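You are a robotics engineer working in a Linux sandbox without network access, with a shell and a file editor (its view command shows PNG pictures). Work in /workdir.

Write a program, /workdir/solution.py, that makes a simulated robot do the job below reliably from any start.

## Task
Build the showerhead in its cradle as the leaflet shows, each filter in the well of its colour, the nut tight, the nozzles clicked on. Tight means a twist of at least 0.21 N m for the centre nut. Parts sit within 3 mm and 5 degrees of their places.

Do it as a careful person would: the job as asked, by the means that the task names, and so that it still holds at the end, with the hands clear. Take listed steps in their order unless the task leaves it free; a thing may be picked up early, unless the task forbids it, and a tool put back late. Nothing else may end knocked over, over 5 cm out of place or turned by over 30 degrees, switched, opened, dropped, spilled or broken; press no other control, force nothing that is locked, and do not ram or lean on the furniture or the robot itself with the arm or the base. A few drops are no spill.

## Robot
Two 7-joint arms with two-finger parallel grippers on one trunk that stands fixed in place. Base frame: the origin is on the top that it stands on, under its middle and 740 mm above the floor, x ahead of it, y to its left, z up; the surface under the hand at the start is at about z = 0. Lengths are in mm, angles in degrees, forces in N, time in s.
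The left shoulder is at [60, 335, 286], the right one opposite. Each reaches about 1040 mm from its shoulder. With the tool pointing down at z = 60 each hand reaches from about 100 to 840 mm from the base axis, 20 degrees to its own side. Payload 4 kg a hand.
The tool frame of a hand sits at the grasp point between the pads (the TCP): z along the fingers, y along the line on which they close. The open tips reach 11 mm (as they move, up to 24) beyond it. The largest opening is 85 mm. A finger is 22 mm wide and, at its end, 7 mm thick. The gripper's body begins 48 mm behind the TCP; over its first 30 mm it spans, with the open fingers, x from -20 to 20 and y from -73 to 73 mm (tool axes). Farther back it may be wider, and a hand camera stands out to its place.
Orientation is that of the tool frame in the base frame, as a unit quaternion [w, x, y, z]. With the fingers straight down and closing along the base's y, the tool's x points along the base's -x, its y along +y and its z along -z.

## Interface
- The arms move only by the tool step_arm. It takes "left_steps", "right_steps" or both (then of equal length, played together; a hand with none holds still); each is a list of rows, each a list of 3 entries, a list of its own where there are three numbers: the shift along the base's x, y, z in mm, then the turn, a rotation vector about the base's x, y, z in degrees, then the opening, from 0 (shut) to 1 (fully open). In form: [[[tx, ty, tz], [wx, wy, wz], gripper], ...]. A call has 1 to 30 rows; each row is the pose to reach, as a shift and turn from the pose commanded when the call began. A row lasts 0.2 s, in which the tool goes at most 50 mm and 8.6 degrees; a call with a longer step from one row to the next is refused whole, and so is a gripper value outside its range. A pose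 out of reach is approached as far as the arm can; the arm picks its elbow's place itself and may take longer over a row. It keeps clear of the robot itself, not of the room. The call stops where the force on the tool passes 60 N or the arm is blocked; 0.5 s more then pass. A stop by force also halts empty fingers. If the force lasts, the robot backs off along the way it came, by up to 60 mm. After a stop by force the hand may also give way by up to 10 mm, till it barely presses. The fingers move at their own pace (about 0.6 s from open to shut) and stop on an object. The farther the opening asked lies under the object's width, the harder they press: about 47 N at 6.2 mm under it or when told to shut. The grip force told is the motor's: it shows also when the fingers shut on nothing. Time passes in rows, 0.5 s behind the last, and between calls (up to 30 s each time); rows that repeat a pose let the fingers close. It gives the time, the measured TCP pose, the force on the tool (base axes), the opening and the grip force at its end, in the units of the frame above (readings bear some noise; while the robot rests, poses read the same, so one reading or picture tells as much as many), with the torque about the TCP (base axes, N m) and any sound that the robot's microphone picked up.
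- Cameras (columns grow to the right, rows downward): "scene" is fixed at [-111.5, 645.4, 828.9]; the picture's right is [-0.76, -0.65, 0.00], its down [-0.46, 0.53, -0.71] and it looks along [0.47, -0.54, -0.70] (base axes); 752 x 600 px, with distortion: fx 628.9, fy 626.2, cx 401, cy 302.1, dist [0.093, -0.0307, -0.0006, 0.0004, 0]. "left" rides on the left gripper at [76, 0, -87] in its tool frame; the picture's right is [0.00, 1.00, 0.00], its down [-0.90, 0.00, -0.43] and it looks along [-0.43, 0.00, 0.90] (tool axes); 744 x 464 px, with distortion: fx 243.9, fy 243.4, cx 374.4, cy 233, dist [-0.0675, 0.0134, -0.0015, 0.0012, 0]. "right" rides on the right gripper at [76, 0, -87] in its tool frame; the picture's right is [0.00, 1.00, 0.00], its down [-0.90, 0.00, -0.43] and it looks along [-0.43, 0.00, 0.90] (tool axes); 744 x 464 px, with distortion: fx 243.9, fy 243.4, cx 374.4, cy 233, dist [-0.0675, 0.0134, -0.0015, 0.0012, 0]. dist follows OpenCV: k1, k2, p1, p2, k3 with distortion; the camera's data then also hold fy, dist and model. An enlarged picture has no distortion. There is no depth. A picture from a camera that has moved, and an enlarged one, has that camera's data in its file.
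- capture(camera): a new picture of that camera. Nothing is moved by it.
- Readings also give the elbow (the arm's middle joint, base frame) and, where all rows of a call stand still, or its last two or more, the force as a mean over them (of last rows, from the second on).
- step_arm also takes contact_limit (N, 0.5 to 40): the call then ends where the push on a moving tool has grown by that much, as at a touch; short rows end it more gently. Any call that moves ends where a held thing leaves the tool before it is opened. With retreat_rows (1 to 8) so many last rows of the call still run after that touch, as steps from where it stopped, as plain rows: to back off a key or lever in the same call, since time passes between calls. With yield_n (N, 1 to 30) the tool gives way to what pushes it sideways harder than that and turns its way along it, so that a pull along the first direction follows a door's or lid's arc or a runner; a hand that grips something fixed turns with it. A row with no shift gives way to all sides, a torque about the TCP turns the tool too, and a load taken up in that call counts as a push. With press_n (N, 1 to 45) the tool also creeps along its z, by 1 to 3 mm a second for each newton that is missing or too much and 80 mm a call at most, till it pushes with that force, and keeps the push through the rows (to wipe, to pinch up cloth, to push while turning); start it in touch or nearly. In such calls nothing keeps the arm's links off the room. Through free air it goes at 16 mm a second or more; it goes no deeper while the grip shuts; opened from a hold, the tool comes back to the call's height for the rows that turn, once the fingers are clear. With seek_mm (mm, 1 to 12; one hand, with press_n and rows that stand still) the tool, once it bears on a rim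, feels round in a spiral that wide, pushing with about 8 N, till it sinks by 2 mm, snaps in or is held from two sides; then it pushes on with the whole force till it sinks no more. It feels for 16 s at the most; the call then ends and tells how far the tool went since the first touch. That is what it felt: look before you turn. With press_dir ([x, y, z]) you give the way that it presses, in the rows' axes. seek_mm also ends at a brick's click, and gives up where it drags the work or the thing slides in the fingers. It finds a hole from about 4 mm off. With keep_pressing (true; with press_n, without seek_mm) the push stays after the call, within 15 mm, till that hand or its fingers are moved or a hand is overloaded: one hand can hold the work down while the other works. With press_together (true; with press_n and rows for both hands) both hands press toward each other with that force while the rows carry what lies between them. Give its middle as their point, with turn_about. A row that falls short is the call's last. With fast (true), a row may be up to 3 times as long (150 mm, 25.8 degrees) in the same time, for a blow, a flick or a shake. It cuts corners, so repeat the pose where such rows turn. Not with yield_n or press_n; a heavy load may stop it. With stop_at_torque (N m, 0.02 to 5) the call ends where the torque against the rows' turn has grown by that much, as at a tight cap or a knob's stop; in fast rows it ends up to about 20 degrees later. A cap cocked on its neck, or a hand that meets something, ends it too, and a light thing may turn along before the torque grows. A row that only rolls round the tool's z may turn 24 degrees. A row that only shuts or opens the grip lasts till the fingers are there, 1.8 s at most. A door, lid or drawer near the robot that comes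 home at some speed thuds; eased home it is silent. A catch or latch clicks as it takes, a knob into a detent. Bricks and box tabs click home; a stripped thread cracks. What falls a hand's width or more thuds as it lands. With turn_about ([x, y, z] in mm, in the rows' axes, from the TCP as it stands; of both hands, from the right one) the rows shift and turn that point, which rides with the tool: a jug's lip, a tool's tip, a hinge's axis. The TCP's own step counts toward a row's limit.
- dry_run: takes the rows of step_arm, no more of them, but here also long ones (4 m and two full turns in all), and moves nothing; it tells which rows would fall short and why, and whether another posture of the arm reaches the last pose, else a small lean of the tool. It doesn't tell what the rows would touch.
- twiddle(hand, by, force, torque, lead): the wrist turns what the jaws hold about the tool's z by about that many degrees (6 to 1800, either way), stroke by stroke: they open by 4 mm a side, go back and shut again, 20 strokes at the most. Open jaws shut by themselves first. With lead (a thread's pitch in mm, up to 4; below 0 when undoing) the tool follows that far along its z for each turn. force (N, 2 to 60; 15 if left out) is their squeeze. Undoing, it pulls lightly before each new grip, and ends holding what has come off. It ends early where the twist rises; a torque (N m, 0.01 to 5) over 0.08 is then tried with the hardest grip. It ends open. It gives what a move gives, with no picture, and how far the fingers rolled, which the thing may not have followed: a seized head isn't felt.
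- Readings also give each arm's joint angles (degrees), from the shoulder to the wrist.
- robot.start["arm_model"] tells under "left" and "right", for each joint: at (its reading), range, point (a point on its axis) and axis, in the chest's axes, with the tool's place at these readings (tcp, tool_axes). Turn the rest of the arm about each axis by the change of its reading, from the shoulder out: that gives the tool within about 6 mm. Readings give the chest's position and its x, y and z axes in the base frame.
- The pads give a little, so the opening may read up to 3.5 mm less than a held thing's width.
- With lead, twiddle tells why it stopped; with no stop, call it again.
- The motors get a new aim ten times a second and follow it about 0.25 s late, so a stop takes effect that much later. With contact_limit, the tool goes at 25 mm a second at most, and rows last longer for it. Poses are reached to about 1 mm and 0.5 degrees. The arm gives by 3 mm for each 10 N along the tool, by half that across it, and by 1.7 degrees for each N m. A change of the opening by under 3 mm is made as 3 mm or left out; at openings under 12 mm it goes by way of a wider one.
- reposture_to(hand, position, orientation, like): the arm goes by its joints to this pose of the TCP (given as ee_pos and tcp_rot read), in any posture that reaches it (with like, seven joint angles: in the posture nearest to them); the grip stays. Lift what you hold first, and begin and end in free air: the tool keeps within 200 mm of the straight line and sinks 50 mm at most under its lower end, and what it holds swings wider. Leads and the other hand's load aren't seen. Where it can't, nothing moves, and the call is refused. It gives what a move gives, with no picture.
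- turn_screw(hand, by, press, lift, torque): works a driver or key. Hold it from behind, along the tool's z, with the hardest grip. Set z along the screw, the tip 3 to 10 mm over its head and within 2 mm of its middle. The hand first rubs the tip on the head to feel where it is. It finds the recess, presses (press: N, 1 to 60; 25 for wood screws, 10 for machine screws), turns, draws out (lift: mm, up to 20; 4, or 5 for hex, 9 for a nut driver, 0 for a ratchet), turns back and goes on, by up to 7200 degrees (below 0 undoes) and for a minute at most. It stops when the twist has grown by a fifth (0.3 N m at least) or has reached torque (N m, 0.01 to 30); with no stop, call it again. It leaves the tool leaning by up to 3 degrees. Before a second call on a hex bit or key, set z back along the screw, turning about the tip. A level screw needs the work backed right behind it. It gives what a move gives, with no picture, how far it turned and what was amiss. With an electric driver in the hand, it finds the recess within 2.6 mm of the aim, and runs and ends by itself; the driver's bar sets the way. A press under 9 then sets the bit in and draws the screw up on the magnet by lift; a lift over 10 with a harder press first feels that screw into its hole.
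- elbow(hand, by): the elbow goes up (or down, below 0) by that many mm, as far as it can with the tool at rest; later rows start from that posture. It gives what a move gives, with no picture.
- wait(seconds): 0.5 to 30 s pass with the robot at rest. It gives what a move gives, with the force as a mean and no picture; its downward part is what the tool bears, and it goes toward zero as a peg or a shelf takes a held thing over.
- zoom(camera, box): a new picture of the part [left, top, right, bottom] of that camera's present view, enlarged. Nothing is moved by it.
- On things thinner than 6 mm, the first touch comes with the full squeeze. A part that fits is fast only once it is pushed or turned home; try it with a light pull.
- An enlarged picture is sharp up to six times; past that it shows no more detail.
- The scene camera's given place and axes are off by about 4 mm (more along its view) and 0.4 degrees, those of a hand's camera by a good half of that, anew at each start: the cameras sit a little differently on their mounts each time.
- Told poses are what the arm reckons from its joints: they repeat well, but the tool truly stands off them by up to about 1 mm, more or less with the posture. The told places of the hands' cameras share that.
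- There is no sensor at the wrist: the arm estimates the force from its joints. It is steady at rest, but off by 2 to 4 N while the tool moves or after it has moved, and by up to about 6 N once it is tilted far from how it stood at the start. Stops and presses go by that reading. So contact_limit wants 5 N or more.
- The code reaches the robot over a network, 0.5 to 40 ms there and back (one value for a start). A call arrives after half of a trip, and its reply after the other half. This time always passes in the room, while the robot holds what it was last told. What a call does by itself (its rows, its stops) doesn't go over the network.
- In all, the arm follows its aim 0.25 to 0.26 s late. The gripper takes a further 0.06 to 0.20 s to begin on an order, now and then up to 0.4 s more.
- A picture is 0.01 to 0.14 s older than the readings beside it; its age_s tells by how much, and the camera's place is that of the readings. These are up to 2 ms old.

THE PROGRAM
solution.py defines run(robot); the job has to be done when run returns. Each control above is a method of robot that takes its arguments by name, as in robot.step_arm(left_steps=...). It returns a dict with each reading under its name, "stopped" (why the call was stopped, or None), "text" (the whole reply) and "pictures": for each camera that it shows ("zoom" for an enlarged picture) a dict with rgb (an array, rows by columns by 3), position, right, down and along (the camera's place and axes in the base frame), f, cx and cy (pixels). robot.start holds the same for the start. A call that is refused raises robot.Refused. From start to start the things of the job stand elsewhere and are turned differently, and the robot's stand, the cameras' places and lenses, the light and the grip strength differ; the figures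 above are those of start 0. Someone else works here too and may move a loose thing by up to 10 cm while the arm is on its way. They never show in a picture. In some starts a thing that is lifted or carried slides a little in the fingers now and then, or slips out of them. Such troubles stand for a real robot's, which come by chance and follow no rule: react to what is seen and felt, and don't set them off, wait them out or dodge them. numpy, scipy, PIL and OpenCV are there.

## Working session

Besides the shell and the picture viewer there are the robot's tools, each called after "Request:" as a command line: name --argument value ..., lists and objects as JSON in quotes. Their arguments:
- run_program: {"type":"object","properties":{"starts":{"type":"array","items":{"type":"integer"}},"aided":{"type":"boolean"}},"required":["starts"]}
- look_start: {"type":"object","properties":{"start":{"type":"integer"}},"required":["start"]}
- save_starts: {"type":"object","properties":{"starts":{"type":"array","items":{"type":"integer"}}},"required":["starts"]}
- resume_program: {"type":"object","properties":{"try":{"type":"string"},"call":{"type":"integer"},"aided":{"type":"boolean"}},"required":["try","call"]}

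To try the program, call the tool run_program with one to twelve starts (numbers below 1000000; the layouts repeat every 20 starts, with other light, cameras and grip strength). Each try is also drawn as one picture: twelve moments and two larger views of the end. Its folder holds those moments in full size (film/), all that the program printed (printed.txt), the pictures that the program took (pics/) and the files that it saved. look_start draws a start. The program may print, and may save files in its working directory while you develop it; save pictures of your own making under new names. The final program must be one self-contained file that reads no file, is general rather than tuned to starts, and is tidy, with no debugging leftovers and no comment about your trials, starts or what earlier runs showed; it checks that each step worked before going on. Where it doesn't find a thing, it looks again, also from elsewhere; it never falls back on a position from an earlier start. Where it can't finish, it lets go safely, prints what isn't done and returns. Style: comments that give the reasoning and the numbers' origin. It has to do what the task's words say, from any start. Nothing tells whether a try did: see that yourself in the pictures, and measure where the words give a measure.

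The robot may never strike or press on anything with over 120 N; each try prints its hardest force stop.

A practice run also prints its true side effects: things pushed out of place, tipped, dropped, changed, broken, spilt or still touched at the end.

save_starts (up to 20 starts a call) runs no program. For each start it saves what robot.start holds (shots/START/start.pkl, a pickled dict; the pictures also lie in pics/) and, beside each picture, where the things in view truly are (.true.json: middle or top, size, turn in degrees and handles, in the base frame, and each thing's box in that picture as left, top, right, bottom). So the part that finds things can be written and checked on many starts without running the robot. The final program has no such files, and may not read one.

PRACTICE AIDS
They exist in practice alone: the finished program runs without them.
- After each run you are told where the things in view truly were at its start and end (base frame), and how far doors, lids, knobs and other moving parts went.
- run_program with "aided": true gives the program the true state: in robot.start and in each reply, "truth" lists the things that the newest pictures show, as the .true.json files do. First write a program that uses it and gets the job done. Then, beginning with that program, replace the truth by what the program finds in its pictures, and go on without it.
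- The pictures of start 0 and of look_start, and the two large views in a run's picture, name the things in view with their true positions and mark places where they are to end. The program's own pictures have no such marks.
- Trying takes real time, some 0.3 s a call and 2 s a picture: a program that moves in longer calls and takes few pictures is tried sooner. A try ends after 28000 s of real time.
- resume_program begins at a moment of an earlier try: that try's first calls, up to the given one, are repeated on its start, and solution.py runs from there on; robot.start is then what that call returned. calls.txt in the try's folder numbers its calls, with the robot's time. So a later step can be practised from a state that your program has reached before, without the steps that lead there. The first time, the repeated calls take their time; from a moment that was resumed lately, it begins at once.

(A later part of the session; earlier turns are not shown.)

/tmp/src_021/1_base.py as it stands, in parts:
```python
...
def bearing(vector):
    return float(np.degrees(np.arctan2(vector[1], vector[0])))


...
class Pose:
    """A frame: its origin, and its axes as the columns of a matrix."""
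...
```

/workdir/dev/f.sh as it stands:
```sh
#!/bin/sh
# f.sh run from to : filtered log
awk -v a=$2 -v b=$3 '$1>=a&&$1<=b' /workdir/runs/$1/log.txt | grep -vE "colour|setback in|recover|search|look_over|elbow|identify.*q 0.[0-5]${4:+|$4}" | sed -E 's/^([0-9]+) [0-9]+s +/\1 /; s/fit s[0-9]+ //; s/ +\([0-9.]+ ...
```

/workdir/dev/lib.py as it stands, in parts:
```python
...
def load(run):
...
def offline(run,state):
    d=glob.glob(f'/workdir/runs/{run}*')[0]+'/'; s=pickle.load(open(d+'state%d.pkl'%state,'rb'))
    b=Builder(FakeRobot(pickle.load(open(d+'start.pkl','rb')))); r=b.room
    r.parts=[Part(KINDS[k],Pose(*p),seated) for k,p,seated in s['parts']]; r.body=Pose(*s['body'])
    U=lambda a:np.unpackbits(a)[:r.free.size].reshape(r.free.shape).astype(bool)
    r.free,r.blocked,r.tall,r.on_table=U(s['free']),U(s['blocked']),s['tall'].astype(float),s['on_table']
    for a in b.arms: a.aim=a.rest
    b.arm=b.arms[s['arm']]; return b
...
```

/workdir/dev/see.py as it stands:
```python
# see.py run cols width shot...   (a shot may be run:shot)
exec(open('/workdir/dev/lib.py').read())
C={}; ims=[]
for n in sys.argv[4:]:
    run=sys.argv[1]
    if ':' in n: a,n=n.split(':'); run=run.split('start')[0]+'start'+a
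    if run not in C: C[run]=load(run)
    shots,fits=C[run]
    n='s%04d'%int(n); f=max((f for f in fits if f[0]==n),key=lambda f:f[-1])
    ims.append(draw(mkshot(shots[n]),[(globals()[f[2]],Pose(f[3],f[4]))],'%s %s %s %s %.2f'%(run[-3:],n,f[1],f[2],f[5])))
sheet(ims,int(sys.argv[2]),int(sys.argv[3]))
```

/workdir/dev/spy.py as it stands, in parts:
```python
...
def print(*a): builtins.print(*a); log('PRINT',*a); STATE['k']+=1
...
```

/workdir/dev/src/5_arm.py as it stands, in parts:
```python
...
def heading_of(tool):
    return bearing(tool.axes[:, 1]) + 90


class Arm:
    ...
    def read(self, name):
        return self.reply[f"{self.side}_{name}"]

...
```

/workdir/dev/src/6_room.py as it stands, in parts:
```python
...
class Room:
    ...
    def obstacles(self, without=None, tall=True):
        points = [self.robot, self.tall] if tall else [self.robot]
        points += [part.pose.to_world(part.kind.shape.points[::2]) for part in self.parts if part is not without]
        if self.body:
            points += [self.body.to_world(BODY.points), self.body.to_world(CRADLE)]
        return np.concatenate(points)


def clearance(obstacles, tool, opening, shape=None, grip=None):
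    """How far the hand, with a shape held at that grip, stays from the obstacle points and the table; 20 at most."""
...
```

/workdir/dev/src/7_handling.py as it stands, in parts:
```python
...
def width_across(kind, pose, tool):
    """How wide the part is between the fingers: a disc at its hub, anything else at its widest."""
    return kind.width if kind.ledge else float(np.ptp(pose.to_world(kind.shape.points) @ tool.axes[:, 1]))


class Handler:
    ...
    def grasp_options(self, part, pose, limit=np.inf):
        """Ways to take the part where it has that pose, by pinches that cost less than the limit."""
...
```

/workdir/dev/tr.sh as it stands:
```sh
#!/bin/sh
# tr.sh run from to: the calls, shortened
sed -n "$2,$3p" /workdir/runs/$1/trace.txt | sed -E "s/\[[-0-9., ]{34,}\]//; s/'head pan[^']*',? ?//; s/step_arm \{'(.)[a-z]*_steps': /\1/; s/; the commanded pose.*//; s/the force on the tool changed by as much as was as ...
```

Request:
run_program --starts '[260,272,275,283,291,294,301,304,306,309,313,317]'

```text
start 260: the program ran to its end; ended at 1105 s after 690 calls; force stops 0; side effects: none; picture: runs/030_start260/film.png
truly, at the start (base frame, mm): post seal middle [246.0, 312.0, 12.0], turned -158.0 degrees; cotton filter middle [390.0, -132.0, 12.0], turned -128.0 degrees; carbon filter middle [338.0, 111.0, 12.0], turned -18.0 degrees; citrus filter middle [520.0, 209.0, 12.0], turned -79.0 degrees; mineral filter middle [181.0, -24.0, 12.0], turned 118.0 degrees; diffuser disc middle [381.0, 330.0, 8.0], turned -148.0 degrees; spray plate middle [531.0, -248.0, 18.0], turned -110.0 degrees; nozzle middle [86.0, 73.0, 8.0], turned -61.0 degrees; nozzle middle [198.0, -293.0, 8.0], turned 38.0 degrees; nozzle middle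 [255.0, -156.0, 8.0], turned 69.0 degrees; nozzle middle [369.0, -237.0, 8.0], turned -164.0 degrees; nozzle middle [256.0, -109.0, 8.0], turned 107.0 degrees; nozzle middle [349.0, -191.0, 8.0], turned 140.0 degrees; centre nut middle [419.0, 153.0, 8.0], turned 113.0 degrees; showerhead body middle [394.0, 0.0, 48.0], turned -90.0 degrees; shower leaflet middle [666.0, 306.0, 133.0], turned -95.0 degrees
truly, at the end (base frame, mm): spray plate middle [319.0, 0.0, 55.0], turned -91.0 degrees; nozzle middle [288.0, -17.0, 70.0], turned 162.0 degrees; nozzle middle [350.0, -18.0, 70.0], turned 122.0 degrees; nozzle middle [320.0, 36.0, 70.0], turned 58.0 degrees; nozzle middle [319.0, -36.0, 70.0], turned -87.0 degrees; nozzle middle [350.0, 18.0, 70.0], turned 85.0 degrees; nozzle middle [288.0, 18.0, 70.0], turned 70.0 degrees; centre nut middle [319.0, 1.0, 81.0], turned 108.0 degrees
cotton filter: injected drop; trying again
cotton filter: the cotton filter is no longer where it was; trying again
mineral filter: injected drop; trying again
nozzle: injected drop; trying again
nozzle: injected drop; trying again
The showerhead is built.

start 272: the program ran to its end; ended at 1047 s after 646 calls; force stops 0; side effects: none; picture: runs/030_start272/film.png
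truly, at the start (base frame, mm): post seal middle [311.0, 311.0, 12.0], turned 18.0 degrees; cotton filter middle [485.0, 225.0, 12.0], turned -108.0 degrees; carbon filter middle [191.0, -61.0, 12.0], turned 46.0 degrees; citrus filter middle [87.0, 99.0, 12.0], turned -62.0 degrees; mineral filter middle [479.0, 99.0, 12.0], turned 76.0 degrees; diffuser disc middle [344.0, 120.0, 8.0], turned -86.0 degrees; spray plate middle [383.0, -276.0, 18.0], turned -172.0 degrees; nozzle middle [549.0, -261.0, 8.0], turned -65.0 degrees; nozzle middle [357.0, 29.0, 8.0], turned -107.0 degrees; nozzle middle [293.0, -231.0, 8.0], turned -88.0 degrees; nozzle middle [412.0, -493.0, 8.0], turned -94.0 degrees; nozzle middle [177.0, -396.0, 8.0], turned 42.0 degrees; nozzle middle [499.0, 14.0, 8.0], turned 102.0 degrees; centre nut middle [233.0, 23.0, 8.0], turned -126.0 degrees; shower leaflet middle [682.0, 188.0, 133.0], turned -102.0 degrees; showerhead body middle [394.0, -100.0, 48.0], turned -90.0 degrees
truly, at the end (base frame, mm): post seal middle [319.0, -99.0, 30.0], turned -40.0 degrees; cotton filter middle [341.0, -122.0, 30.0], turned -81.0 degrees; carbon filter middle [341.0, -77.0, 30.0], turned -97.0 degrees; citrus filter middle [297.0, -77.0, 30.0], turned -138.0 degrees; mineral filter middle [296.0, -122.0, 30.0], turned 46.0 degrees; diffuser disc middle [319.0, -99.0, 50.0], turned -44.0 degrees; spray plate middle [319.0, -99.0, 55.0], turned 149.0 degrees; nozzle middle [287.0, -117.0, 70.0], turned -44.0 degrees; nozzle middle [319.0, -63.0, 70.0], turned -71.0 degrees; nozzle middle [350.0, -82.0, 70.0], turned -84.0 degrees; nozzle middle [350.0, -118.0, 70.0], turned 110.0 degrees; nozzle middle [319.0, -135.0, 70.0], turned 149.0 degrees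; nozzle middle [288.0, -81.0, 70.0], turned -93.0 degrees; centre nut middle [319.0, -99.0, 81.0], turned -169.0 degrees; showerhead body middle [394.0, -100.0, 48.0], turned -91.0 degrees
carbon filter: injected drop; trying again
spray plate: injected drop; trying again
centre nut: injected drop; trying again
nozzle: injected drop; trying again
The showerhead is built.

start 275: the program ran to its end; ended at 1012 s after 605 calls; force stops 0; side effects: none; picture: runs/030_start275/film.png
truly, at the start (base frame, mm): post seal middle [272.0, 387.0, 12.0], turned 57.0 degrees; cotton filter middle [465.0, 405.0, 12.0], turned 12.0 degrees; carbon filter middle [471.0, 308.0, 12.0], turned 124.0 degrees; citrus filter middle [408.0, 463.0, 12.0], turned 44.0 degrees; mineral filter middle [412.0, 561.0, 12.0], turned 78.0 degrees; diffuser disc middle [643.0, 382.0, 8.0], turned -158.0 degrees; spray plate middle [245.0, -118.0, 18.0], turned 18.0 degrees; nozzle middle [402.0, -29.0, 8.0], turned 94.0 degrees; nozzle middle [496.0, 213.0, 8.0], turned 11.0 degrees; nozzle middle [188.0, 205.0, 8.0], turned 139.0 degrees; nozzle middle [388.0, 35.0, 8.0], turned -25.0 degrees; nozzle middle [219.0, 131.0, 8.0], turned -76.0 degrees; nozzle middle [531.0, 243.0, 8.0], turned 14.0 degrees; centre nut middle [309.0, 344.0, 8.0], turned -101.0 degrees; showerhead body middle [420.0, 145.0, 48.0], turned -135.0 degrees
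truly, at the end (base frame, mm): spray plate middle [368.0, 199.0, 56.0], turned 44.0 degrees; nozzle middle [342.0, 174.0, 70.0], turned 21.0 degrees; nozzle middle [394.0, 224.0, 70.0], turned -171.0 degrees; nozzle middle [403.0, 189.0, 70.0], turned -152.0 degrees; nozzle middle [333.0, 208.0, 70.0], turned 71.0 degrees; nozzle middle [377.0, 164.0, 70.0], turned 151.0 degrees; nozzle middle [359.0, 234.0, 71.0], turned -26.0 degrees; centre nut middle [368.0, 199.0, 81.0], turned -137.0 degrees; hose clips box middle [304.0, -488.0, 35.0], turned -131.0 degrees; showerhead body middle [420.0, 146.0, 48.0], turned -135.0 degrees
nozzle: injected drop; trying again
nozzle: the nozzle is no longer where it was; trying again
nozzle: injected drop; trying again
The showerhead is built.

start 283: the program ran to its end; ended at 1142 s after 484 calls; force stops 0; side effects: none; picture: runs/030_start283/film.png
truly, at the start (base frame, mm): post seal middle [191.0, 133.0, 12.0], turned -47.0 degrees; cotton filter middle [164.0, 332.0, 12.0], turned 106.0 degrees; carbon filter middle [162.0, 80.0, 12.0], turned 169.0 degrees; citrus filter middle [357.0, 263.0, 12.0], turned -87.0 degrees; mineral filter middle [502.0, 169.0, 12.0], turned 145.0 degrees; diffuser disc middle [414.0, 389.0, 8.0], turned 53.0 degrees; spray plate middle [353.0, -258.0, 18.0], turned -40.0 degrees; nozzle middle [281.0, 109.0, 8.0], turned -154.0 degrees; nozzle middle [197.0, -197.0, 8.0], turned -179.0 degrees; nozzle middle [193.0, -51.0, 8.0], turned -134.0 degrees; nozzle middle [385.0, -112.0, 8.0], turned 20.0 degrees; nozzle middle [405.0, 177.0, 8.0], turned 175.0 degrees; nozzle middle [335.0, 112.0, 8.0], turned 124.0 degrees; centre nut middle [126.0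, 217.0, 8.0], turned -131.0 degrees; showerhead body middle [394.0, 0.0, 48.0], turned -90.0 degrees; shower leaflet middle [685.0, 290.0, 133.0], turned -85.0 degrees
truly, at the end (base frame, mm): post seal middle [320.0, 1.0, 30.0], turned 140.0 degrees; cotton filter middle [342.0, -23.0, 30.0], turned 112.0 degrees; carbon filter middle [342.0, 23.0, 30.0], turned -72.0 degrees; citrus filter middle [296.0, 24.0, 30.0], turned -116.0 degrees; mineral filter middle [319.0, -36.0, 34.0], turned 4.0 degrees; diffuser disc middle [414.0, 389.0, 8.0], turned 53.0 degrees; spray plate middle [353.0, -258.0, 18.0], turned -40.0 degrees; nozzle middle [281.0, 109.0, 8.0], turned -154.0 degrees; nozzle middle [197.0, -197.0, 8.0], turned -179.0 degrees; nozzle middle [193.0, -51.0, 8.0], turned -134.0 degrees; nozzle middle [385.0, -112.0, 8.0], turned 20.0 degrees; nozzle middle [405.0, 177.0, 8.0], turned 175.0 degrees; nozzle middle [335.0, 112.0, 8.0], turned 124.0 degrees; centre nut middle [126.0, 217.0, 8.0], turned -131.0 degrees
post seal: injected drop; trying again
carbon filter: injected drop; trying again
mineral filter: injected drop; trying again
mineral filter: a finger met something beside the mineral filter; trying again
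mineral filter: a finger met something beside the mineral filter; trying again
mineral filter: the mineral filter was not between the fingers; trying again
mineral filter: the mineral filter was not between the fingers; trying again
mineral filter: a finger met something beside the mineral filter; trying again
mineral filter: a finger met something beside the mineral filter; trying again
mineral filter: the mineral filter was not between the fingers; trying again
mineral filter: a finger met something beside the mineral filter; trying again
mineral filter: a finger met something beside the mineral filter; trying again
mineral filter: a finger met something beside the mineral filter; trying again
mineral filter: the mineral filter was not between the fingers; trying again
mineral filter: a finger met something beside the mineral filter; trying again
mineral filter: a finger met something beside the mineral filter; trying again
mineral filter: a finger met something beside the mineral filter; trying again
mineral filter: the mineral filter was not between the fingers; trying again
Stopped, because the mineral filter would not go onto its seat. Not fitted: mineral filter, diffuser disc, spray plate, centre nut, nozzle, nozzle, nozzle, nozzle, nozzle, nozzle.

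start 291: the program ran to its end; ended at 1661 s after 535 calls; force stops 0; side effects: none; picture: runs/030_start291/film.png
truly, at the start (base frame, mm): post seal middle [238.0, 161.0, 12.0], turned 156.0 degrees; cotton filter middle [406.0, 225.0, 12.0], turned -58.0 degrees; carbon filter middle [383.0, 172.0, 12.0], turned 121.0 degrees; citrus filter middle [222.0, -178.0, 12.0], turned 163.0 degrees; mineral filter middle [163.0, 50.0, 12.0], turned 20.0 degrees; diffuser disc middle [298.0, 265.0, 8.0], turned 3.0 degrees; spray plate middle [375.0, -249.0, 18.0], turned 67.0 degrees; nozzle middle [244.0, -354.0, 8.0], turned 40.0 degrees; nozzle middle [119.0, -198.0, 8.0], turned -29.0 degrees; nozzle middle [218.0, 16.0, 8.0], turned 140.0 degrees; nozzle middle [187.0, -67.0, 8.0], turned -123.0 degrees; nozzle middle [241.0, -231.0, 8.0], turned 98.0 degrees; nozzle middle [189.0, -249.0, 8.0], turned 66.0 degrees; centre nut middle [397.0, 77.0, 8.0], turned -32.0 degrees; showerhead body middle [394.0, -50.0, 48.0], turned -90.0 degrees; shower leaflet middle [690.0, 219.0, 133.0], turned -99.0 degrees
truly, at the end (base frame, mm): post seal middle [320.0, -50.0, 30.0], turned -23.0 degrees; cotton filter middle [342.0, -73.0, 30.0], turned -165.0 degrees; carbon filter middle [342.0, -27.0, 30.0], turned 151.0 degrees; citrus filter middle [296.0, -28.0, 30.0], turned -168.0 degrees; mineral filter middle [183.0, -65.0, 12.0], turned -78.0 degrees; diffuser disc middle [298.0, 265.0, 8.0], turned 3.0 degrees; spray plate middle [375.0, -249.0, 18.0], turned 67.0 degrees; nozzle middle [244.0, -354.0, 8.0], turned 40.0 degrees; nozzle middle [119.0, -198.0, 8.0], turned -29.0 degrees; nozzle middle [217.0, 17.0, 8.0], turned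 141.0 degrees; nozzle middle [182.0, -125.0, 8.0], turned -138.0 degrees; nozzle middle [241.0, -231.0, 8.0], turned 98.0 degrees; nozzle middle [189.0, -249.0, 8.0], turned 66.0 degrees; centre nut middle [397.0, 77.0, 8.0], turned -32.0 degrees
post seal: injected drop; trying again
post seal: the post seal is no longer where it was; trying again
cotton filter: injected drop; trying again
mineral filter: injected drop; trying again
Stopped, because the mineral filter is nowhere to be seen. Not fitted: mineral filter, diffuser disc, spray plate, centre nut, nozzle, nozzle, nozzle, nozzle, nozzle, nozzle.

start 294: the program ran to its end; ended at 893 s after 520 calls; force stops 0; side effects: none; picture: runs/030_start294/film.png
truly, at the start (base frame, mm): post seal middle [145.0, 231.0, 12.0], turned 118.0 degrees; cotton filter middle [330.0, 213.0, 12.0], turned 61.0 degrees; carbon filter middle [397.0, 290.0, 12.0], turned 36.0 degrees; citrus filter middle [203.0, 187.0, 12.0], turned -1.0 degrees; mineral filter middle [240.0, 291.0, 12.0], turned 60.0 degrees; diffuser disc middle [312.0, 401.0, 8.0], turned 51.0 degrees; spray plate middle [286.0, -136.0, 18.0], turned 3.0 degrees; nozzle middle [512.0, -71.0, 8.0], turned 47.0 degrees; nozzle middle [209.0, 74.0, 8.0], turned -48.0 degrees; nozzle middle [119.0, 25.0, 8.0], turned -112.0 degrees; nozzle middle [417.0, -29.0, 8.0], turned -18.0 degrees; nozzle middle [116.0, -134.0, 8.0], turned -13.0 degrees; nozzle middle [443.0, -73.0, 8.0], turned -171.0 degrees; centre nut middle [336.0, 286.0, 8.0], turned -79.0 degrees; shower leaflet middle [683.0, 363.0, 133.0], turned -81.0 degrees; showerhead body middle [394.0, 100.0, 48.0], turned -90.0 degrees
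truly, at the end (base frame, mm): post seal middle [321.0, 99.0, 30.0], turned 88.0 degrees; cotton filter middle [344.0, 76.0, 30.0], turned 178.0 degrees; carbon filter middle [344.0, 121.0, 30.0], turned 96.0 degrees; citrus filter middle [299.0, 121.0, 30.0], turned 41.0 degrees; mineral filter middle [298.0, 76.0, 30.0], turned -70.0 degrees; diffuser disc middle [324.0, 249.0, 8.0], turned -21.0 degrees; spray plate middle [366.0, -169.0, 18.0], turned 3.0 degrees; nozzle middle [512.0, -71.0, 8.0], turned 47.0 degrees; nozzle middle [209.0, 74.0, 8.0], turned -48.0 degrees; nozzle middle [119.0, 25.0, 8.0], turned -112.0 degrees; nozzle middle [417.0, -29.0, 8.0], turned -18.0 degrees; nozzle middle [116.0, -134.0, 8.0], turned -13.0 degrees; nozzle middle [443.0, -73.0, 8.0], turned -171.0 degrees; centre nut middle [336.0, 307.0, 8.0], turned -81.0 degrees; showerhead body middle [395.0, 99.0, 48.0], turned -90.0 degrees
post seal: injected drop; trying again
cotton filter: injected drop; trying again
diffuser disc: injected drop; trying again
diffuser disc: the diffuser disc lies otherwise than it seemed; trying again
diffuser disc: a finger met something beside the diffuser disc; trying again
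diffuser disc: a finger met something beside the diffuser disc; trying again
diffuser disc: a finger met something beside the diffuser disc; trying again
diffuser disc: a finger met something beside the diffuser disc; trying again
diffuser disc: a finger met something beside the diffuser disc; trying again
diffuser disc: a finger met something beside the diffuser disc; trying again
diffuser disc: a finger met something beside the diffuser disc; trying again
diffuser disc: a finger met something beside the diffuser disc; trying again
diffuser disc: a finger met something beside the diffuser disc; trying again
diffuser disc: a finger met something beside the diffuser disc; trying again
diffuser disc: a finger met something beside the diffuser disc; trying again
diffuser disc: a finger met something beside the diffuser disc; trying again
diffuser disc: a finger met something beside the diffuser disc; trying again
diffuser disc: a finger met something beside the diffuser disc; trying again
Stopped, because the diffuser disc would not go onto its seat. Not fitted: diffuser disc, spray plate, centre nut, nozzle, nozzle, nozzle, nozzle, nozzle, nozzle.

start 301: the program ran to its end; ended at 799 s after 504 calls; force stops 0; side effects: none; picture: runs/030_start301/film.png
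truly, at the start (base frame, mm): post seal middle [312.0, 310.0, 12.0], turned -6.0 degrees; cotton filter middle [145.0, 159.0, 12.0], turned -29.0 degrees; carbon filter middle [301.0, 238.0, 12.0], turned 152.0 degrees; citrus filter middle [192.0, 247.0, 12.0], turned -36.0 degrees; mineral filter middle [312.0, 155.0, 12.0], turned 78.0 degrees; diffuser disc middle [283.0, 454.0, 8.0], turned 101.0 degrees; spray plate middle [390.0, -246.0, 18.0], turned 88.0 degrees; nozzle middle [134.0, 24.0, 8.0], turned 34.0 degrees; nozzle middle [349.0, -133.0, 8.0], turned 131.0 degrees; nozzle middle [204.0, -156.0, 8.0], turned 148.0 degrees; nozzle middle [199.0, -84.0, 8.0], turned -153.0 degrees; nozzle middle [262.0, -150.0, 8.0], turned -176.0 degrees; nozzle middle [351.0, -339.0, 8.0], turned -83.0 degrees; centre nut middle [198.0, 41.0, 8.0], turned 81.0 degrees; shower leaflet middle [537.0, 356.0, 133.0], turned -93.0 degrees; showerhead body middle [394.0, 0.0, 48.0], turned -90.0 degrees
truly, at the end (base frame, mm): post seal middle [321.0, -1.0, 30.0], turned -48.0 degrees; cotton filter middle [343.0, -23.0, 30.0], turned 17.0 degrees; carbon filter middle [342.0, 22.0, 30.0], turned 108.0 degrees; citrus filter middle [298.0, 22.0, 30.0], turned 19.0 degrees; mineral filter middle [298.0, -23.0, 30.0], turned -11.0 degrees; diffuser disc middle [320.0, 0.0, 50.0], turned 24.0 degrees; spray plate middle [320.0, -1.0, 55.0], turned 153.0 degrees; nozzle middle [288.0, 15.0, 70.0], turned -35.0 degrees; nozzle middle [318.0, 35.0, 70.0], turned 80.0 degrees; nozzle middle [322.0, -37.0, 70.0], turned 34.0 degrees; nozzle middle [350.0, 19.0, 70.0], turned -38.0 degrees; nozzle middle [290.0, -21.0, 70.0], turned -90.0 degrees; nozzle middle [352.0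, -17.0, 70.0], turned -99.0 degrees; centre nut middle [320.0, 0.0, 81.0], turned 30.0 degrees; shower leaflet middle [537.0, 356.0, 133.0], turned -93.0 degrees
post seal: injected drop; trying again
carbon filter: injected drop; trying again
The showerhead is built.

start 304: the program ran to its end; ended at 1069 s after 666 calls; force stops 0; side effects: none; picture: runs/030_start304/film.png
truly, at the start (base frame, mm): post seal middle [247.0, -63.0, 12.0], turned -13.0 degrees; cotton filter middle [229.0, 243.0, 12.0], turned 110.0 degrees; carbon filter middle [305.0, 284.0, 12.0], turned 53.0 degrees; citrus filter middle [162.0, 149.0, 12.0], turned 20.0 degrees; mineral filter middle [139.0, 274.0, 12.0], turned 93.0 degrees; diffuser disc middle [221.0, 462.0, 8.0], turned -157.0 degrees; spray plate middle [441.0, -141.0, 18.0], turned -81.0 degrees; nozzle middle [103.0, -31.0, 8.0], turned -33.0 degrees; nozzle middle [136.0, -127.0, 8.0], turned -135.0 degrees; nozzle middle [386.0, -4.0, 8.0], turned -62.0 degrees; nozzle middle [231.0, -190.0, 8.0], turned 112.0 degrees; nozzle middle [62.0, -149.0, 8.0], turned -30.0 degrees; centre nut middle [364.0, 250.0, 8.0], turned 168.0 degrees; hose clips box middle [710.0, -430.0, 35.0], turned -86.0 degrees; showerhead body middle [344.0, 100.0, 48.0], turned -90.0 degrees; shower leaflet middle [637.0, 353.0, 133.0], turned -82.0 degrees
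truly, at the end (base frame, mm): spray plate middle [270.0, 101.0, 56.0], turned -29.0 degrees; nozzle middle [301.0, 119.0, 70.0], turned 47.0 degrees; nozzle middle [239.0, 119.0, 70.0], turned 45.0 degrees; nozzle middle [239.0, 83.0, 70.0], turned -24.0 degrees; nozzle middle [270.0, 137.0, 70.0], turned -38.0 degrees; nozzle middle [270.0, 65.0, 70.0], turned 72.0 degrees; nozzle middle [301.0, 83.0, 70.0], turned 129.0 degrees; centre nut middle [270.0, 101.0, 81.0], turned 128.0 degrees; showerhead body middle [344.0, 100.0, 48.0], turned -90.0 degrees; shower leaflet middle [637.0, 353.0, 133.0], turned -82.0 degrees
post seal: the post seal has slipped out of the fingers; trying again
carbon filter: injected drop; trying again
spray plate: injected drop; trying again
nozzle: stopped in row 10 (left hand): the held thing left the tool; the commanded pose is now the measured one; trying again
The showerhead is built.

start 306: the program ran to its end; ended at 1561 s after 720 calls; force stops 0; side effects: none; picture: runs/030_start306/film.png
truly, at the start (base frame, mm): post seal middle [323.0, 253.0, 12.0], turned 149.0 degrees; cotton filter middle [218.0, 163.0, 12.0], turned -136.0 degrees; citrus filter middle [143.0, -1.0, 12.0], turned 80.0 degrees; mineral filter middle [62.0, 75.0, 12.0], turned -10.0 degrees; diffuser disc middle [325.0, 157.0, 8.0], turned -78.0 degrees; spray plate middle [236.0, -288.0, 18.0], turned 0.0 degrees; nozzle middle [258.0, 266.0, 8.0], turned 62.0 degrees; nozzle middle [159.0, -201.0, 8.0], turned -162.0 degrees; nozzle middle [432.0, -237.0, 8.0], turned 154.0 degrees; nozzle middle [222.0, -165.0, 8.0], turned 62.0 degrees; nozzle middle [445.0, 39.0, 8.0], turned -28.0 degrees; nozzle middle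 [376.0, -189.0, 8.0], turned -54.0 degrees; centre nut middle [334.0, 52.0, 8.0], turned -133.0 degrees; hose clips box middle [710.0, -580.0, 35.0], turned -86.0 degrees; showerhead body middle [344.0, -50.0, 48.0], turned -90.0 degrees; shower leaflet middle [523.0, 304.0, 133.0], turned -86.0 degrees
truly, at the end (base frame, mm): post seal middle [270.0, -50.0, 30.0], turned -148.0 degrees; cotton filter middle [293.0, -73.0, 30.0], turned 18.0 degrees; carbon filter middle [293.0, -28.0, 30.0], turned -78.0 degrees; citrus filter middle [248.0, -28.0, 30.0], turned -11.0 degrees; mineral filter middle [247.0, -72.0, 30.0], turned -12.0 degrees; diffuser disc middle [270.0, -50.0, 50.0], turned 152.0 degrees; spray plate middle [270.0, -50.0, 55.0], turned 89.0 degrees; nozzle middle [301.0, -69.0, 70.0], turned 104.0 degrees; nozzle middle [239.0, -67.0, 70.0], turned -71.0 degrees; nozzle middle [269.0, -86.0, 70.0], turned -125.0 degrees; nozzle middle [302.0, -33.0, 70.0], turned -20.0 degrees; nozzle middle [271.0, -14.0, 70.0], turned -39.0 degrees; nozzle middle [239.0, -31.0, 70.0], turned -5.0 degrees; centre nut middle [270.0, -50.0, 81.0], turned -161.0 degrees; shower leaflet middle [523.0, 304.0, 133.0], turned -86.0 degrees
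post seal: injected drop; trying again
post seal: the post seal is no longer where it was; trying again
cotton filter: injected drop; trying again
diffuser disc: injected drop; trying again
centre nut: injected drop; trying again
The showerhead is built.

start 309: the program ran to its end; ended at 791 s after 504 calls; force stops 0; side effects: none; picture: runs/030_start309/film.png
truly, at the start (base frame, mm): post seal middle [253.0, 448.0, 12.0], turned -102.0 degrees; cotton filter middle [240.0, 165.0, 12.0], turned -16.0 degrees; carbon filter middle [330.0, 215.0, 12.0], turned 80.0 degrees; mineral filter middle [310.0, 143.0, 12.0], turned -85.0 degrees; diffuser disc middle [194.0, 266.0, 8.0], turned -98.0 degrees; spray plate middle [420.0, -243.0, 18.0], turned 68.0 degrees; nozzle middle [291.0, -264.0, 8.0], turned 51.0 degrees; nozzle middle [227.0, -218.0, 8.0], turned 29.0 degrees; nozzle middle [489.0, -85.0, 8.0], turned -113.0 degrees; nozzle middle [244.0, -345.0, 8.0], turned 160.0 degrees; nozzle middle [63.0, -165.0, 8.0], turned -178.0 degrees; nozzle middle [183.0, -169.0, 8.0], turned -23.0 degrees; centre nut middle [338.0, -71.0, 8.0], turned -7.0 degrees; shower leaflet middle [591.0, 368.0, 133.0], turned -88.0 degrees; showerhead body middle [344.0, 50.0, 48.0], turned -90.0 degrees
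truly, at the end (base frame, mm): spray plate middle [270.0, 50.0, 55.0], turned 92.0 degrees; nozzle middle [271.0, 14.0, 70.0], turned -5.0 degrees; nozzle middle [238.0, 67.0, 70.0], turned 113.0 degrees; nozzle middle [269.0, 86.0, 70.0], turned -123.0 degrees; nozzle middle [302.0, 33.0, 70.0], turned -49.0 degrees; nozzle middle [239.0, 31.0, 71.0], turned -127.0 degrees; nozzle middle [300.0, 69.0, 70.0], turned -79.0 degrees; centre nut middle [270.0, 50.0, 81.0], turned 6.0 degrees; shower leaflet middle [591.0, 368.0, 133.0], turned -88.0 degrees
nozzle: injected drop; trying again
The showerhead is built.

start 313: the program ran to its end; ended at 1102 s after 681 calls; force stops 0; side effects: none; picture: runs/030_start313/film.png
truly, at the start (base frame, mm): post seal middle [210.0, -89.0, 12.0], turned -61.0 degrees; cotton filter middle [293.0, 162.0, 12.0], turned 149.0 degrees; carbon filter middle [171.0, 324.0, 12.0], turned 18.0 degrees; citrus filter middle [347.0, 231.0, 12.0], turned 8.0 degrees; mineral filter middle [217.0, 126.0, 12.0], turned -111.0 degrees; diffuser disc middle [276.0, 335.0, 8.0], turned -103.0 degrees; spray plate middle [517.0, -194.0, 18.0], turned -117.0 degrees; nozzle middle [175.0, 74.0, 8.0], turned -137.0 degrees; nozzle middle [326.0, -92.0, 8.0], turned -128.0 degrees; nozzle middle [355.0, -223.0, 8.0], turned -127.0 degrees; nozzle middle [262.0, -224.0, 8.0], turned -30.0 degrees; nozzle middle [131.0, 101.0, 8.0], turned 172.0 degrees; nozzle middle [504.0, 157.0, 8.0], turned -34.0 degrees; centre nut middle [393.0, -85.0, 8.0], turned -54.0 degrees; showerhead body middle [394.0, 50.0, 48.0], turned -90.0 degrees; shower leaflet middle [647.0, 380.0, 133.0], turned -93.0 degrees
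truly, at the end (base frame, mm): spray plate middle [319.0, 50.0, 55.0], turned -93.0 degrees; nozzle middle [321.0, 86.0, 71.0], turned -104.0 degrees; nozzle middle [351.0, 67.0, 70.0], turned -144.0 degrees; nozzle middle [350.0, 31.0, 70.0], turned -122.0 degrees; nozzle middle [317.0, 14.0, 70.0], turned -60.0 degrees; nozzle middle [289.0, 70.0, 70.0], turned -138.0 degrees; nozzle middle [287.0, 34.0, 70.0], turned -54.0 degrees; centre nut middle [319.0, 50.0, 81.0], turned -36.0 degrees
cotton filter: injected drop; trying again
citrus filter: injected drop; trying again
citrus filter: the citrus filter is no longer where it was; trying again
diffuser disc: the diffuser disc was not between the fingers; trying again
nozzle: injected drop; trying again
The showerhead is built.

start 317: the program ran to its end; ended at 637 s after 491 calls; force stops 0; side effects: none; picture: runs/030_start317/film.png
truly, at the start (base frame, mm): post seal middle [232.0, 175.0, 12.0], turned 158.0 degrees; cotton filter middle [142.0, -160.0, 12.0], turned 17.0 degrees; carbon filter middle [224.0, 27.0, 12.0], turned 161.0 degrees; citrus filter middle [139.0, 256.0, 12.0], turned -107.0 degrees; mineral filter middle [309.0, 213.0, 12.0], turned -102.0 degrees; diffuser disc middle [353.0, 81.0, 8.0], turned -87.0 degrees; spray plate middle [441.0, -413.0, 18.0], turned 73.0 degrees; nozzle middle [282.0, -360.0, 8.0], turned 120.0 degrees; nozzle middle [155.0, -63.0, 8.0], turned 175.0 degrees; nozzle middle [309.0, -209.0, 8.0], turned -29.0 degrees; nozzle middle [426.0, -235.0, 8.0], turned 16.0 degrees; nozzle middle [471.0, -231.0, 8.0], turned 46.0 degrees; nozzle middle [234.0, -243.0, 8.0], turned 84.0 degrees; centre nut middle [171.0, 75.0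, 8.0], turned 3.0 degrees; shower leaflet middle [668.0, 182.0, 133.0], turned -98.0 degrees; showerhead body middle [394.0, -100.0, 48.0], turned -90.0 degrees
truly, at the end (base frame, mm): post seal middle [319.0, -99.0, 30.0], turned 124.0 degrees; cotton filter middle [342.0, -122.0, 30.0], turned 48.0 degrees; carbon filter middle [341.0, -77.0, 30.0], turned 101.0 degrees; citrus filter middle [296.0, -76.0, 30.0], turned -41.0 degrees; mineral filter middle [296.0, -121.0, 30.0], turned -162.0 degrees; diffuser disc middle [318.0, -99.0, 50.0], turned -44.0 degrees; spray plate middle [313.0, -287.0, 18.0], turned 93.0 degrees; nozzle middle [282.0, -360.0, 8.0], turned 120.0 degrees; nozzle middle [155.0, -63.0, 8.0], turned 175.0 degrees; nozzle middle [309.0, -209.0, 8.0], turned -29.0 degrees; nozzle middle [435.0, -232.0, 8.0], turned 17.0 degrees; nozzle middle [471.0, -231.0, 8.0], turned 46.0 degrees; nozzle middle [234.0, -243.0, 8.0], turned 84.0 degrees; centre nut middle [171.0, 75.0, 8.0], turned 3.0 degrees; showerhead body middle [394.0, -99.0, 48.0], turned -90.0 degrees
carbon filter: injected drop; trying again
spray plate: injected drop; trying again
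spray plate: the spray plate was not between the fingers; trying again
spray plate: the spray plate was not between the fingers; trying again
spray plate: the spray plate was not between the fingers; trying again
spray plate: the spray plate was not between the fingers; trying again
spray plate: the spray plate was not between the fingers; trying again
spray plate: the spray plate was not between the fingers; trying again
spray plate: the spray plate was not between the fingers; trying again
spray plate: the spray plate was not between the fingers; trying again
spray plate: the spray plate was not between the fingers; trying again
spray plate: the spray plate was not between the fingers; trying again
spray plate: the spray plate was not between the fingers; trying again
spray plate: the spray plate was not between the fingers; trying again
spray plate: the spray plate was not between the fingers; trying again
spray plate: the spray plate was not between the fingers; trying again
spray plate: the spray plate was not between the fingers; trying again
Stopped, because the spray plate would not go onto its seat. Not fitted: spray plate, centre nut, nozzle, nozzle, nozzle, nozzle, nozzle, nozzle.
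```

```bash
cd /workdir/dev; last(){ grep INJECT ../runs/030_start$1/log.txt | tail -1 | cut -d' ' -f1; }; for s in 294 317; do n=$(last $s); ./f.sh 030_start$s $n 9999 'place to look|take|PRINT' | head -9; done; n=$(last 283); ./f.sh 030_start283 $n 9999 'place to look|take|identify|q 0.[0-4]' | head -18
```

```text
340 INJECT diffuser disc row 10 of 16 [331. 267. 94.]
347 identify DIFFUSER [332.8 264.7 15.9] tilt 179.9 yaw 160.0 q 0.81
360 chose it left cost 71.0 pinch 33 tilt 45 head 48 open 42 [322. 252. 28.] failed 0
361 look_closely DIFFUSER [331.9 263.5 15.1] tilt 163.3 yaw 161.1 q 0.84
366 chose it left cost 123.2 pinch 33 tilt 28 head 82 open 42 [334. 276. 32.] failed 0
367 look_closely DIFFUSER [331.1 261.5 14.6] tilt 163.4 yaw 173.6 q 0.69
369 touch 10 C [334.5, 279.7, 43.7] 42.4
378 chose it left cost 92.8 pinch 33 tilt 29 head 249 open 42 [337. 273. 31.] failed 0
379 look_closely DIFFUSER [331.5 261. 14. ] tilt 164.9 yaw 158.2 q 0.84
208 INJECT spray plate row 17 of 21 [ 396. -203. 91.]
214 identify PLATE [ 312.6 -286.8 34. ] tilt 179.9 yaw -143.9 q 0.75
217 chose it right cost 38.3 pinch 33 tilt 45 head 20 open 44 [ 329. -281. 48.] failed 0
218 look_closely PLATE [ 311.9 -287. 33.4] tilt 179.2 yaw -158.8 q 0.69
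220 touch 10 [327.6, -281.6, 47.8] 44.9
230 identify PLATE [ 311.8 -286.7 33.7] tilt 179.9 yaw -166.6 q 0.95
234 chose it right cost 39.5 pinch 33 tilt 45 head 101 open 44 [ 315. -303. 48.] failed 0
235 look_closely PLATE [ 312.2 -286.7 33.5] tilt 179.5 yaw 171.9 q 0.80
237 touch 10 [315.3, -304.0, 47.6] 44.5
289 INJECT mineral filter row 13 of 18 [297. -22. 108.]
291 PRINT mineral filter: injected drop
302 chose it left cost 139.2 pinch 0 tilt 32 head 245 open 42 [332. -42. 55.] failed 0
303 look_closely FILTER [313.8 -33.7 24.4] tilt 32.6 yaw 9.6 q 0.88
305 touch 10 C [341.0, -46.9, 71.0] 42.5
305 PRINT mineral filter: a finger met something beside the mineral filter
310 chose it left cost 140.4 pinch 0 tilt 32 head -25 open 42 [332. -42. 56.] failed 0
311 look_closely FILTER [313. -33.6 24.6] tilt 32.4 yaw 10.0 q 0.87
313 touch 10 C [336.4, -44.7, 67.0] 42.5
313 PRINT mineral filter: a finger met something beside the mineral filter
321 chose it left cost 139.9 pinch 0 tilt 32 head 181 open 42 [331. -42. 56.] failed 0
322 look_closely FILTER [313.4 -33.7 24.3] tilt 32.4 yaw 10.1 q 0.90
324 touch 10 [333.1, -43.9, 59.0] 42.5
326 PRINT mineral filter: the mineral filter was not between the fingers
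340 chose it right cost 125.6 pinch 0 tilt 29 head 5 open 42 [333. -40. 56.] failed 0
341 look_closely FILTER [315.9 -34. 23.3] tilt 29.4 yaw 3.4 q 0.92
343 touch 10 [333.7, -41.1, 58.4] 42.5
345 PRINT mineral filter: the mineral filter was not between the fingers
```

```bash
cd /workdir/dev; python3 see.py 030_start283 3 420 322 294:361 317:235; W=130 ./tr.sh 030_start283 324 326; cat > /tmp/a.py <<'E'
exec(open('/workdir/dev/lib.py').read())
def laststate(run): return sorted(int(f.split('state')[1][:-4]) for f in glob.glob(f'/workdir/runs/{run}/state*.pkl'))[-1]
for run,name,pose in (('030_start283','mineral filter',322),):
    b=offline(run,laststate(run)); p=[p for p in b.room.parts if p.kind.name==name and not p.seated][0]
    if isinstance(pose,int): f=max((f for f in load(run)[1] if f[0]=='s%04d'%pose),key=lambda f:f[-1]); pose=Pose(f[3],f[4])
    p.pose=pose; ob=b.room.obstacles(p); t0=time.time(); op=b.grasp_options(p,p.pose); print(run,name,len(op),'%.1fs'%(time.time()-t0),'radial',round(bearing(p.middle-b.room.body.at)),p.middle-b.room.body.at)
    for o in sorted([o for o in op if o.arm.side=='left' and o.pinch.cost>=60],key=lambda o:o.cost)[:6]: print('  ',o.arm.side,round(o.cost),'pinch',o.pinch.cost,'gap %.1f tilt %d head %d open %d w %.1f'%(min(clearance(ob,t,o.opening) for t in o.poses),180-o.poses[1].tilt,heading_of(o.poses[1]),o.opening,width_across(p.kind,pose,o.poses[1])))
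E
python3 /tmp/a.py
```

```text
324 l(6, [-13.4, 6.4, -23.6], 0, 42.0), 'contact_limit': 10} -> 632.6 [333.1, -43.9, 59.0] [2.2, -1.2, 9.7] 42.5 0.5 
325 l(2, 0, 0, 0.0)} -> 638.3 [332.5, -45.1, 59.5] [1.6, -3.3, 9.6] 27.5 48.1 
326 l(2, 0, 0, 42.0)} -> 639.8 [332.4, -45.2, 59.5] [1.0, -0.3, 2.8] 42.0 0.1 
030_start283 mineral filter 1606 26.7s radial -91 [ -0.51287316 -36.91507645  34.39311243]
   left 200 pinch 60.0 gap -3.4 tilt 14 head -25 open 41 w 24.0
   left 203 pinch 60.0 gap -3.4 tilt 30 head -25 open 41 w 24.0
   left 205 pinch 66.0 gap -3.0 tilt 14 head -25 open 41 w 24.0
   left 206 pinch 66.0 gap -3.0 tilt 30 head -25 open 41 w 24.0
   left 206 pinch 60.0 gap -3.4 tilt 14 head 154 open 41 w 24.0
   left 207 pinch 66.0 gap -3.4 tilt 0 head -25 open 41 w 24.0
```

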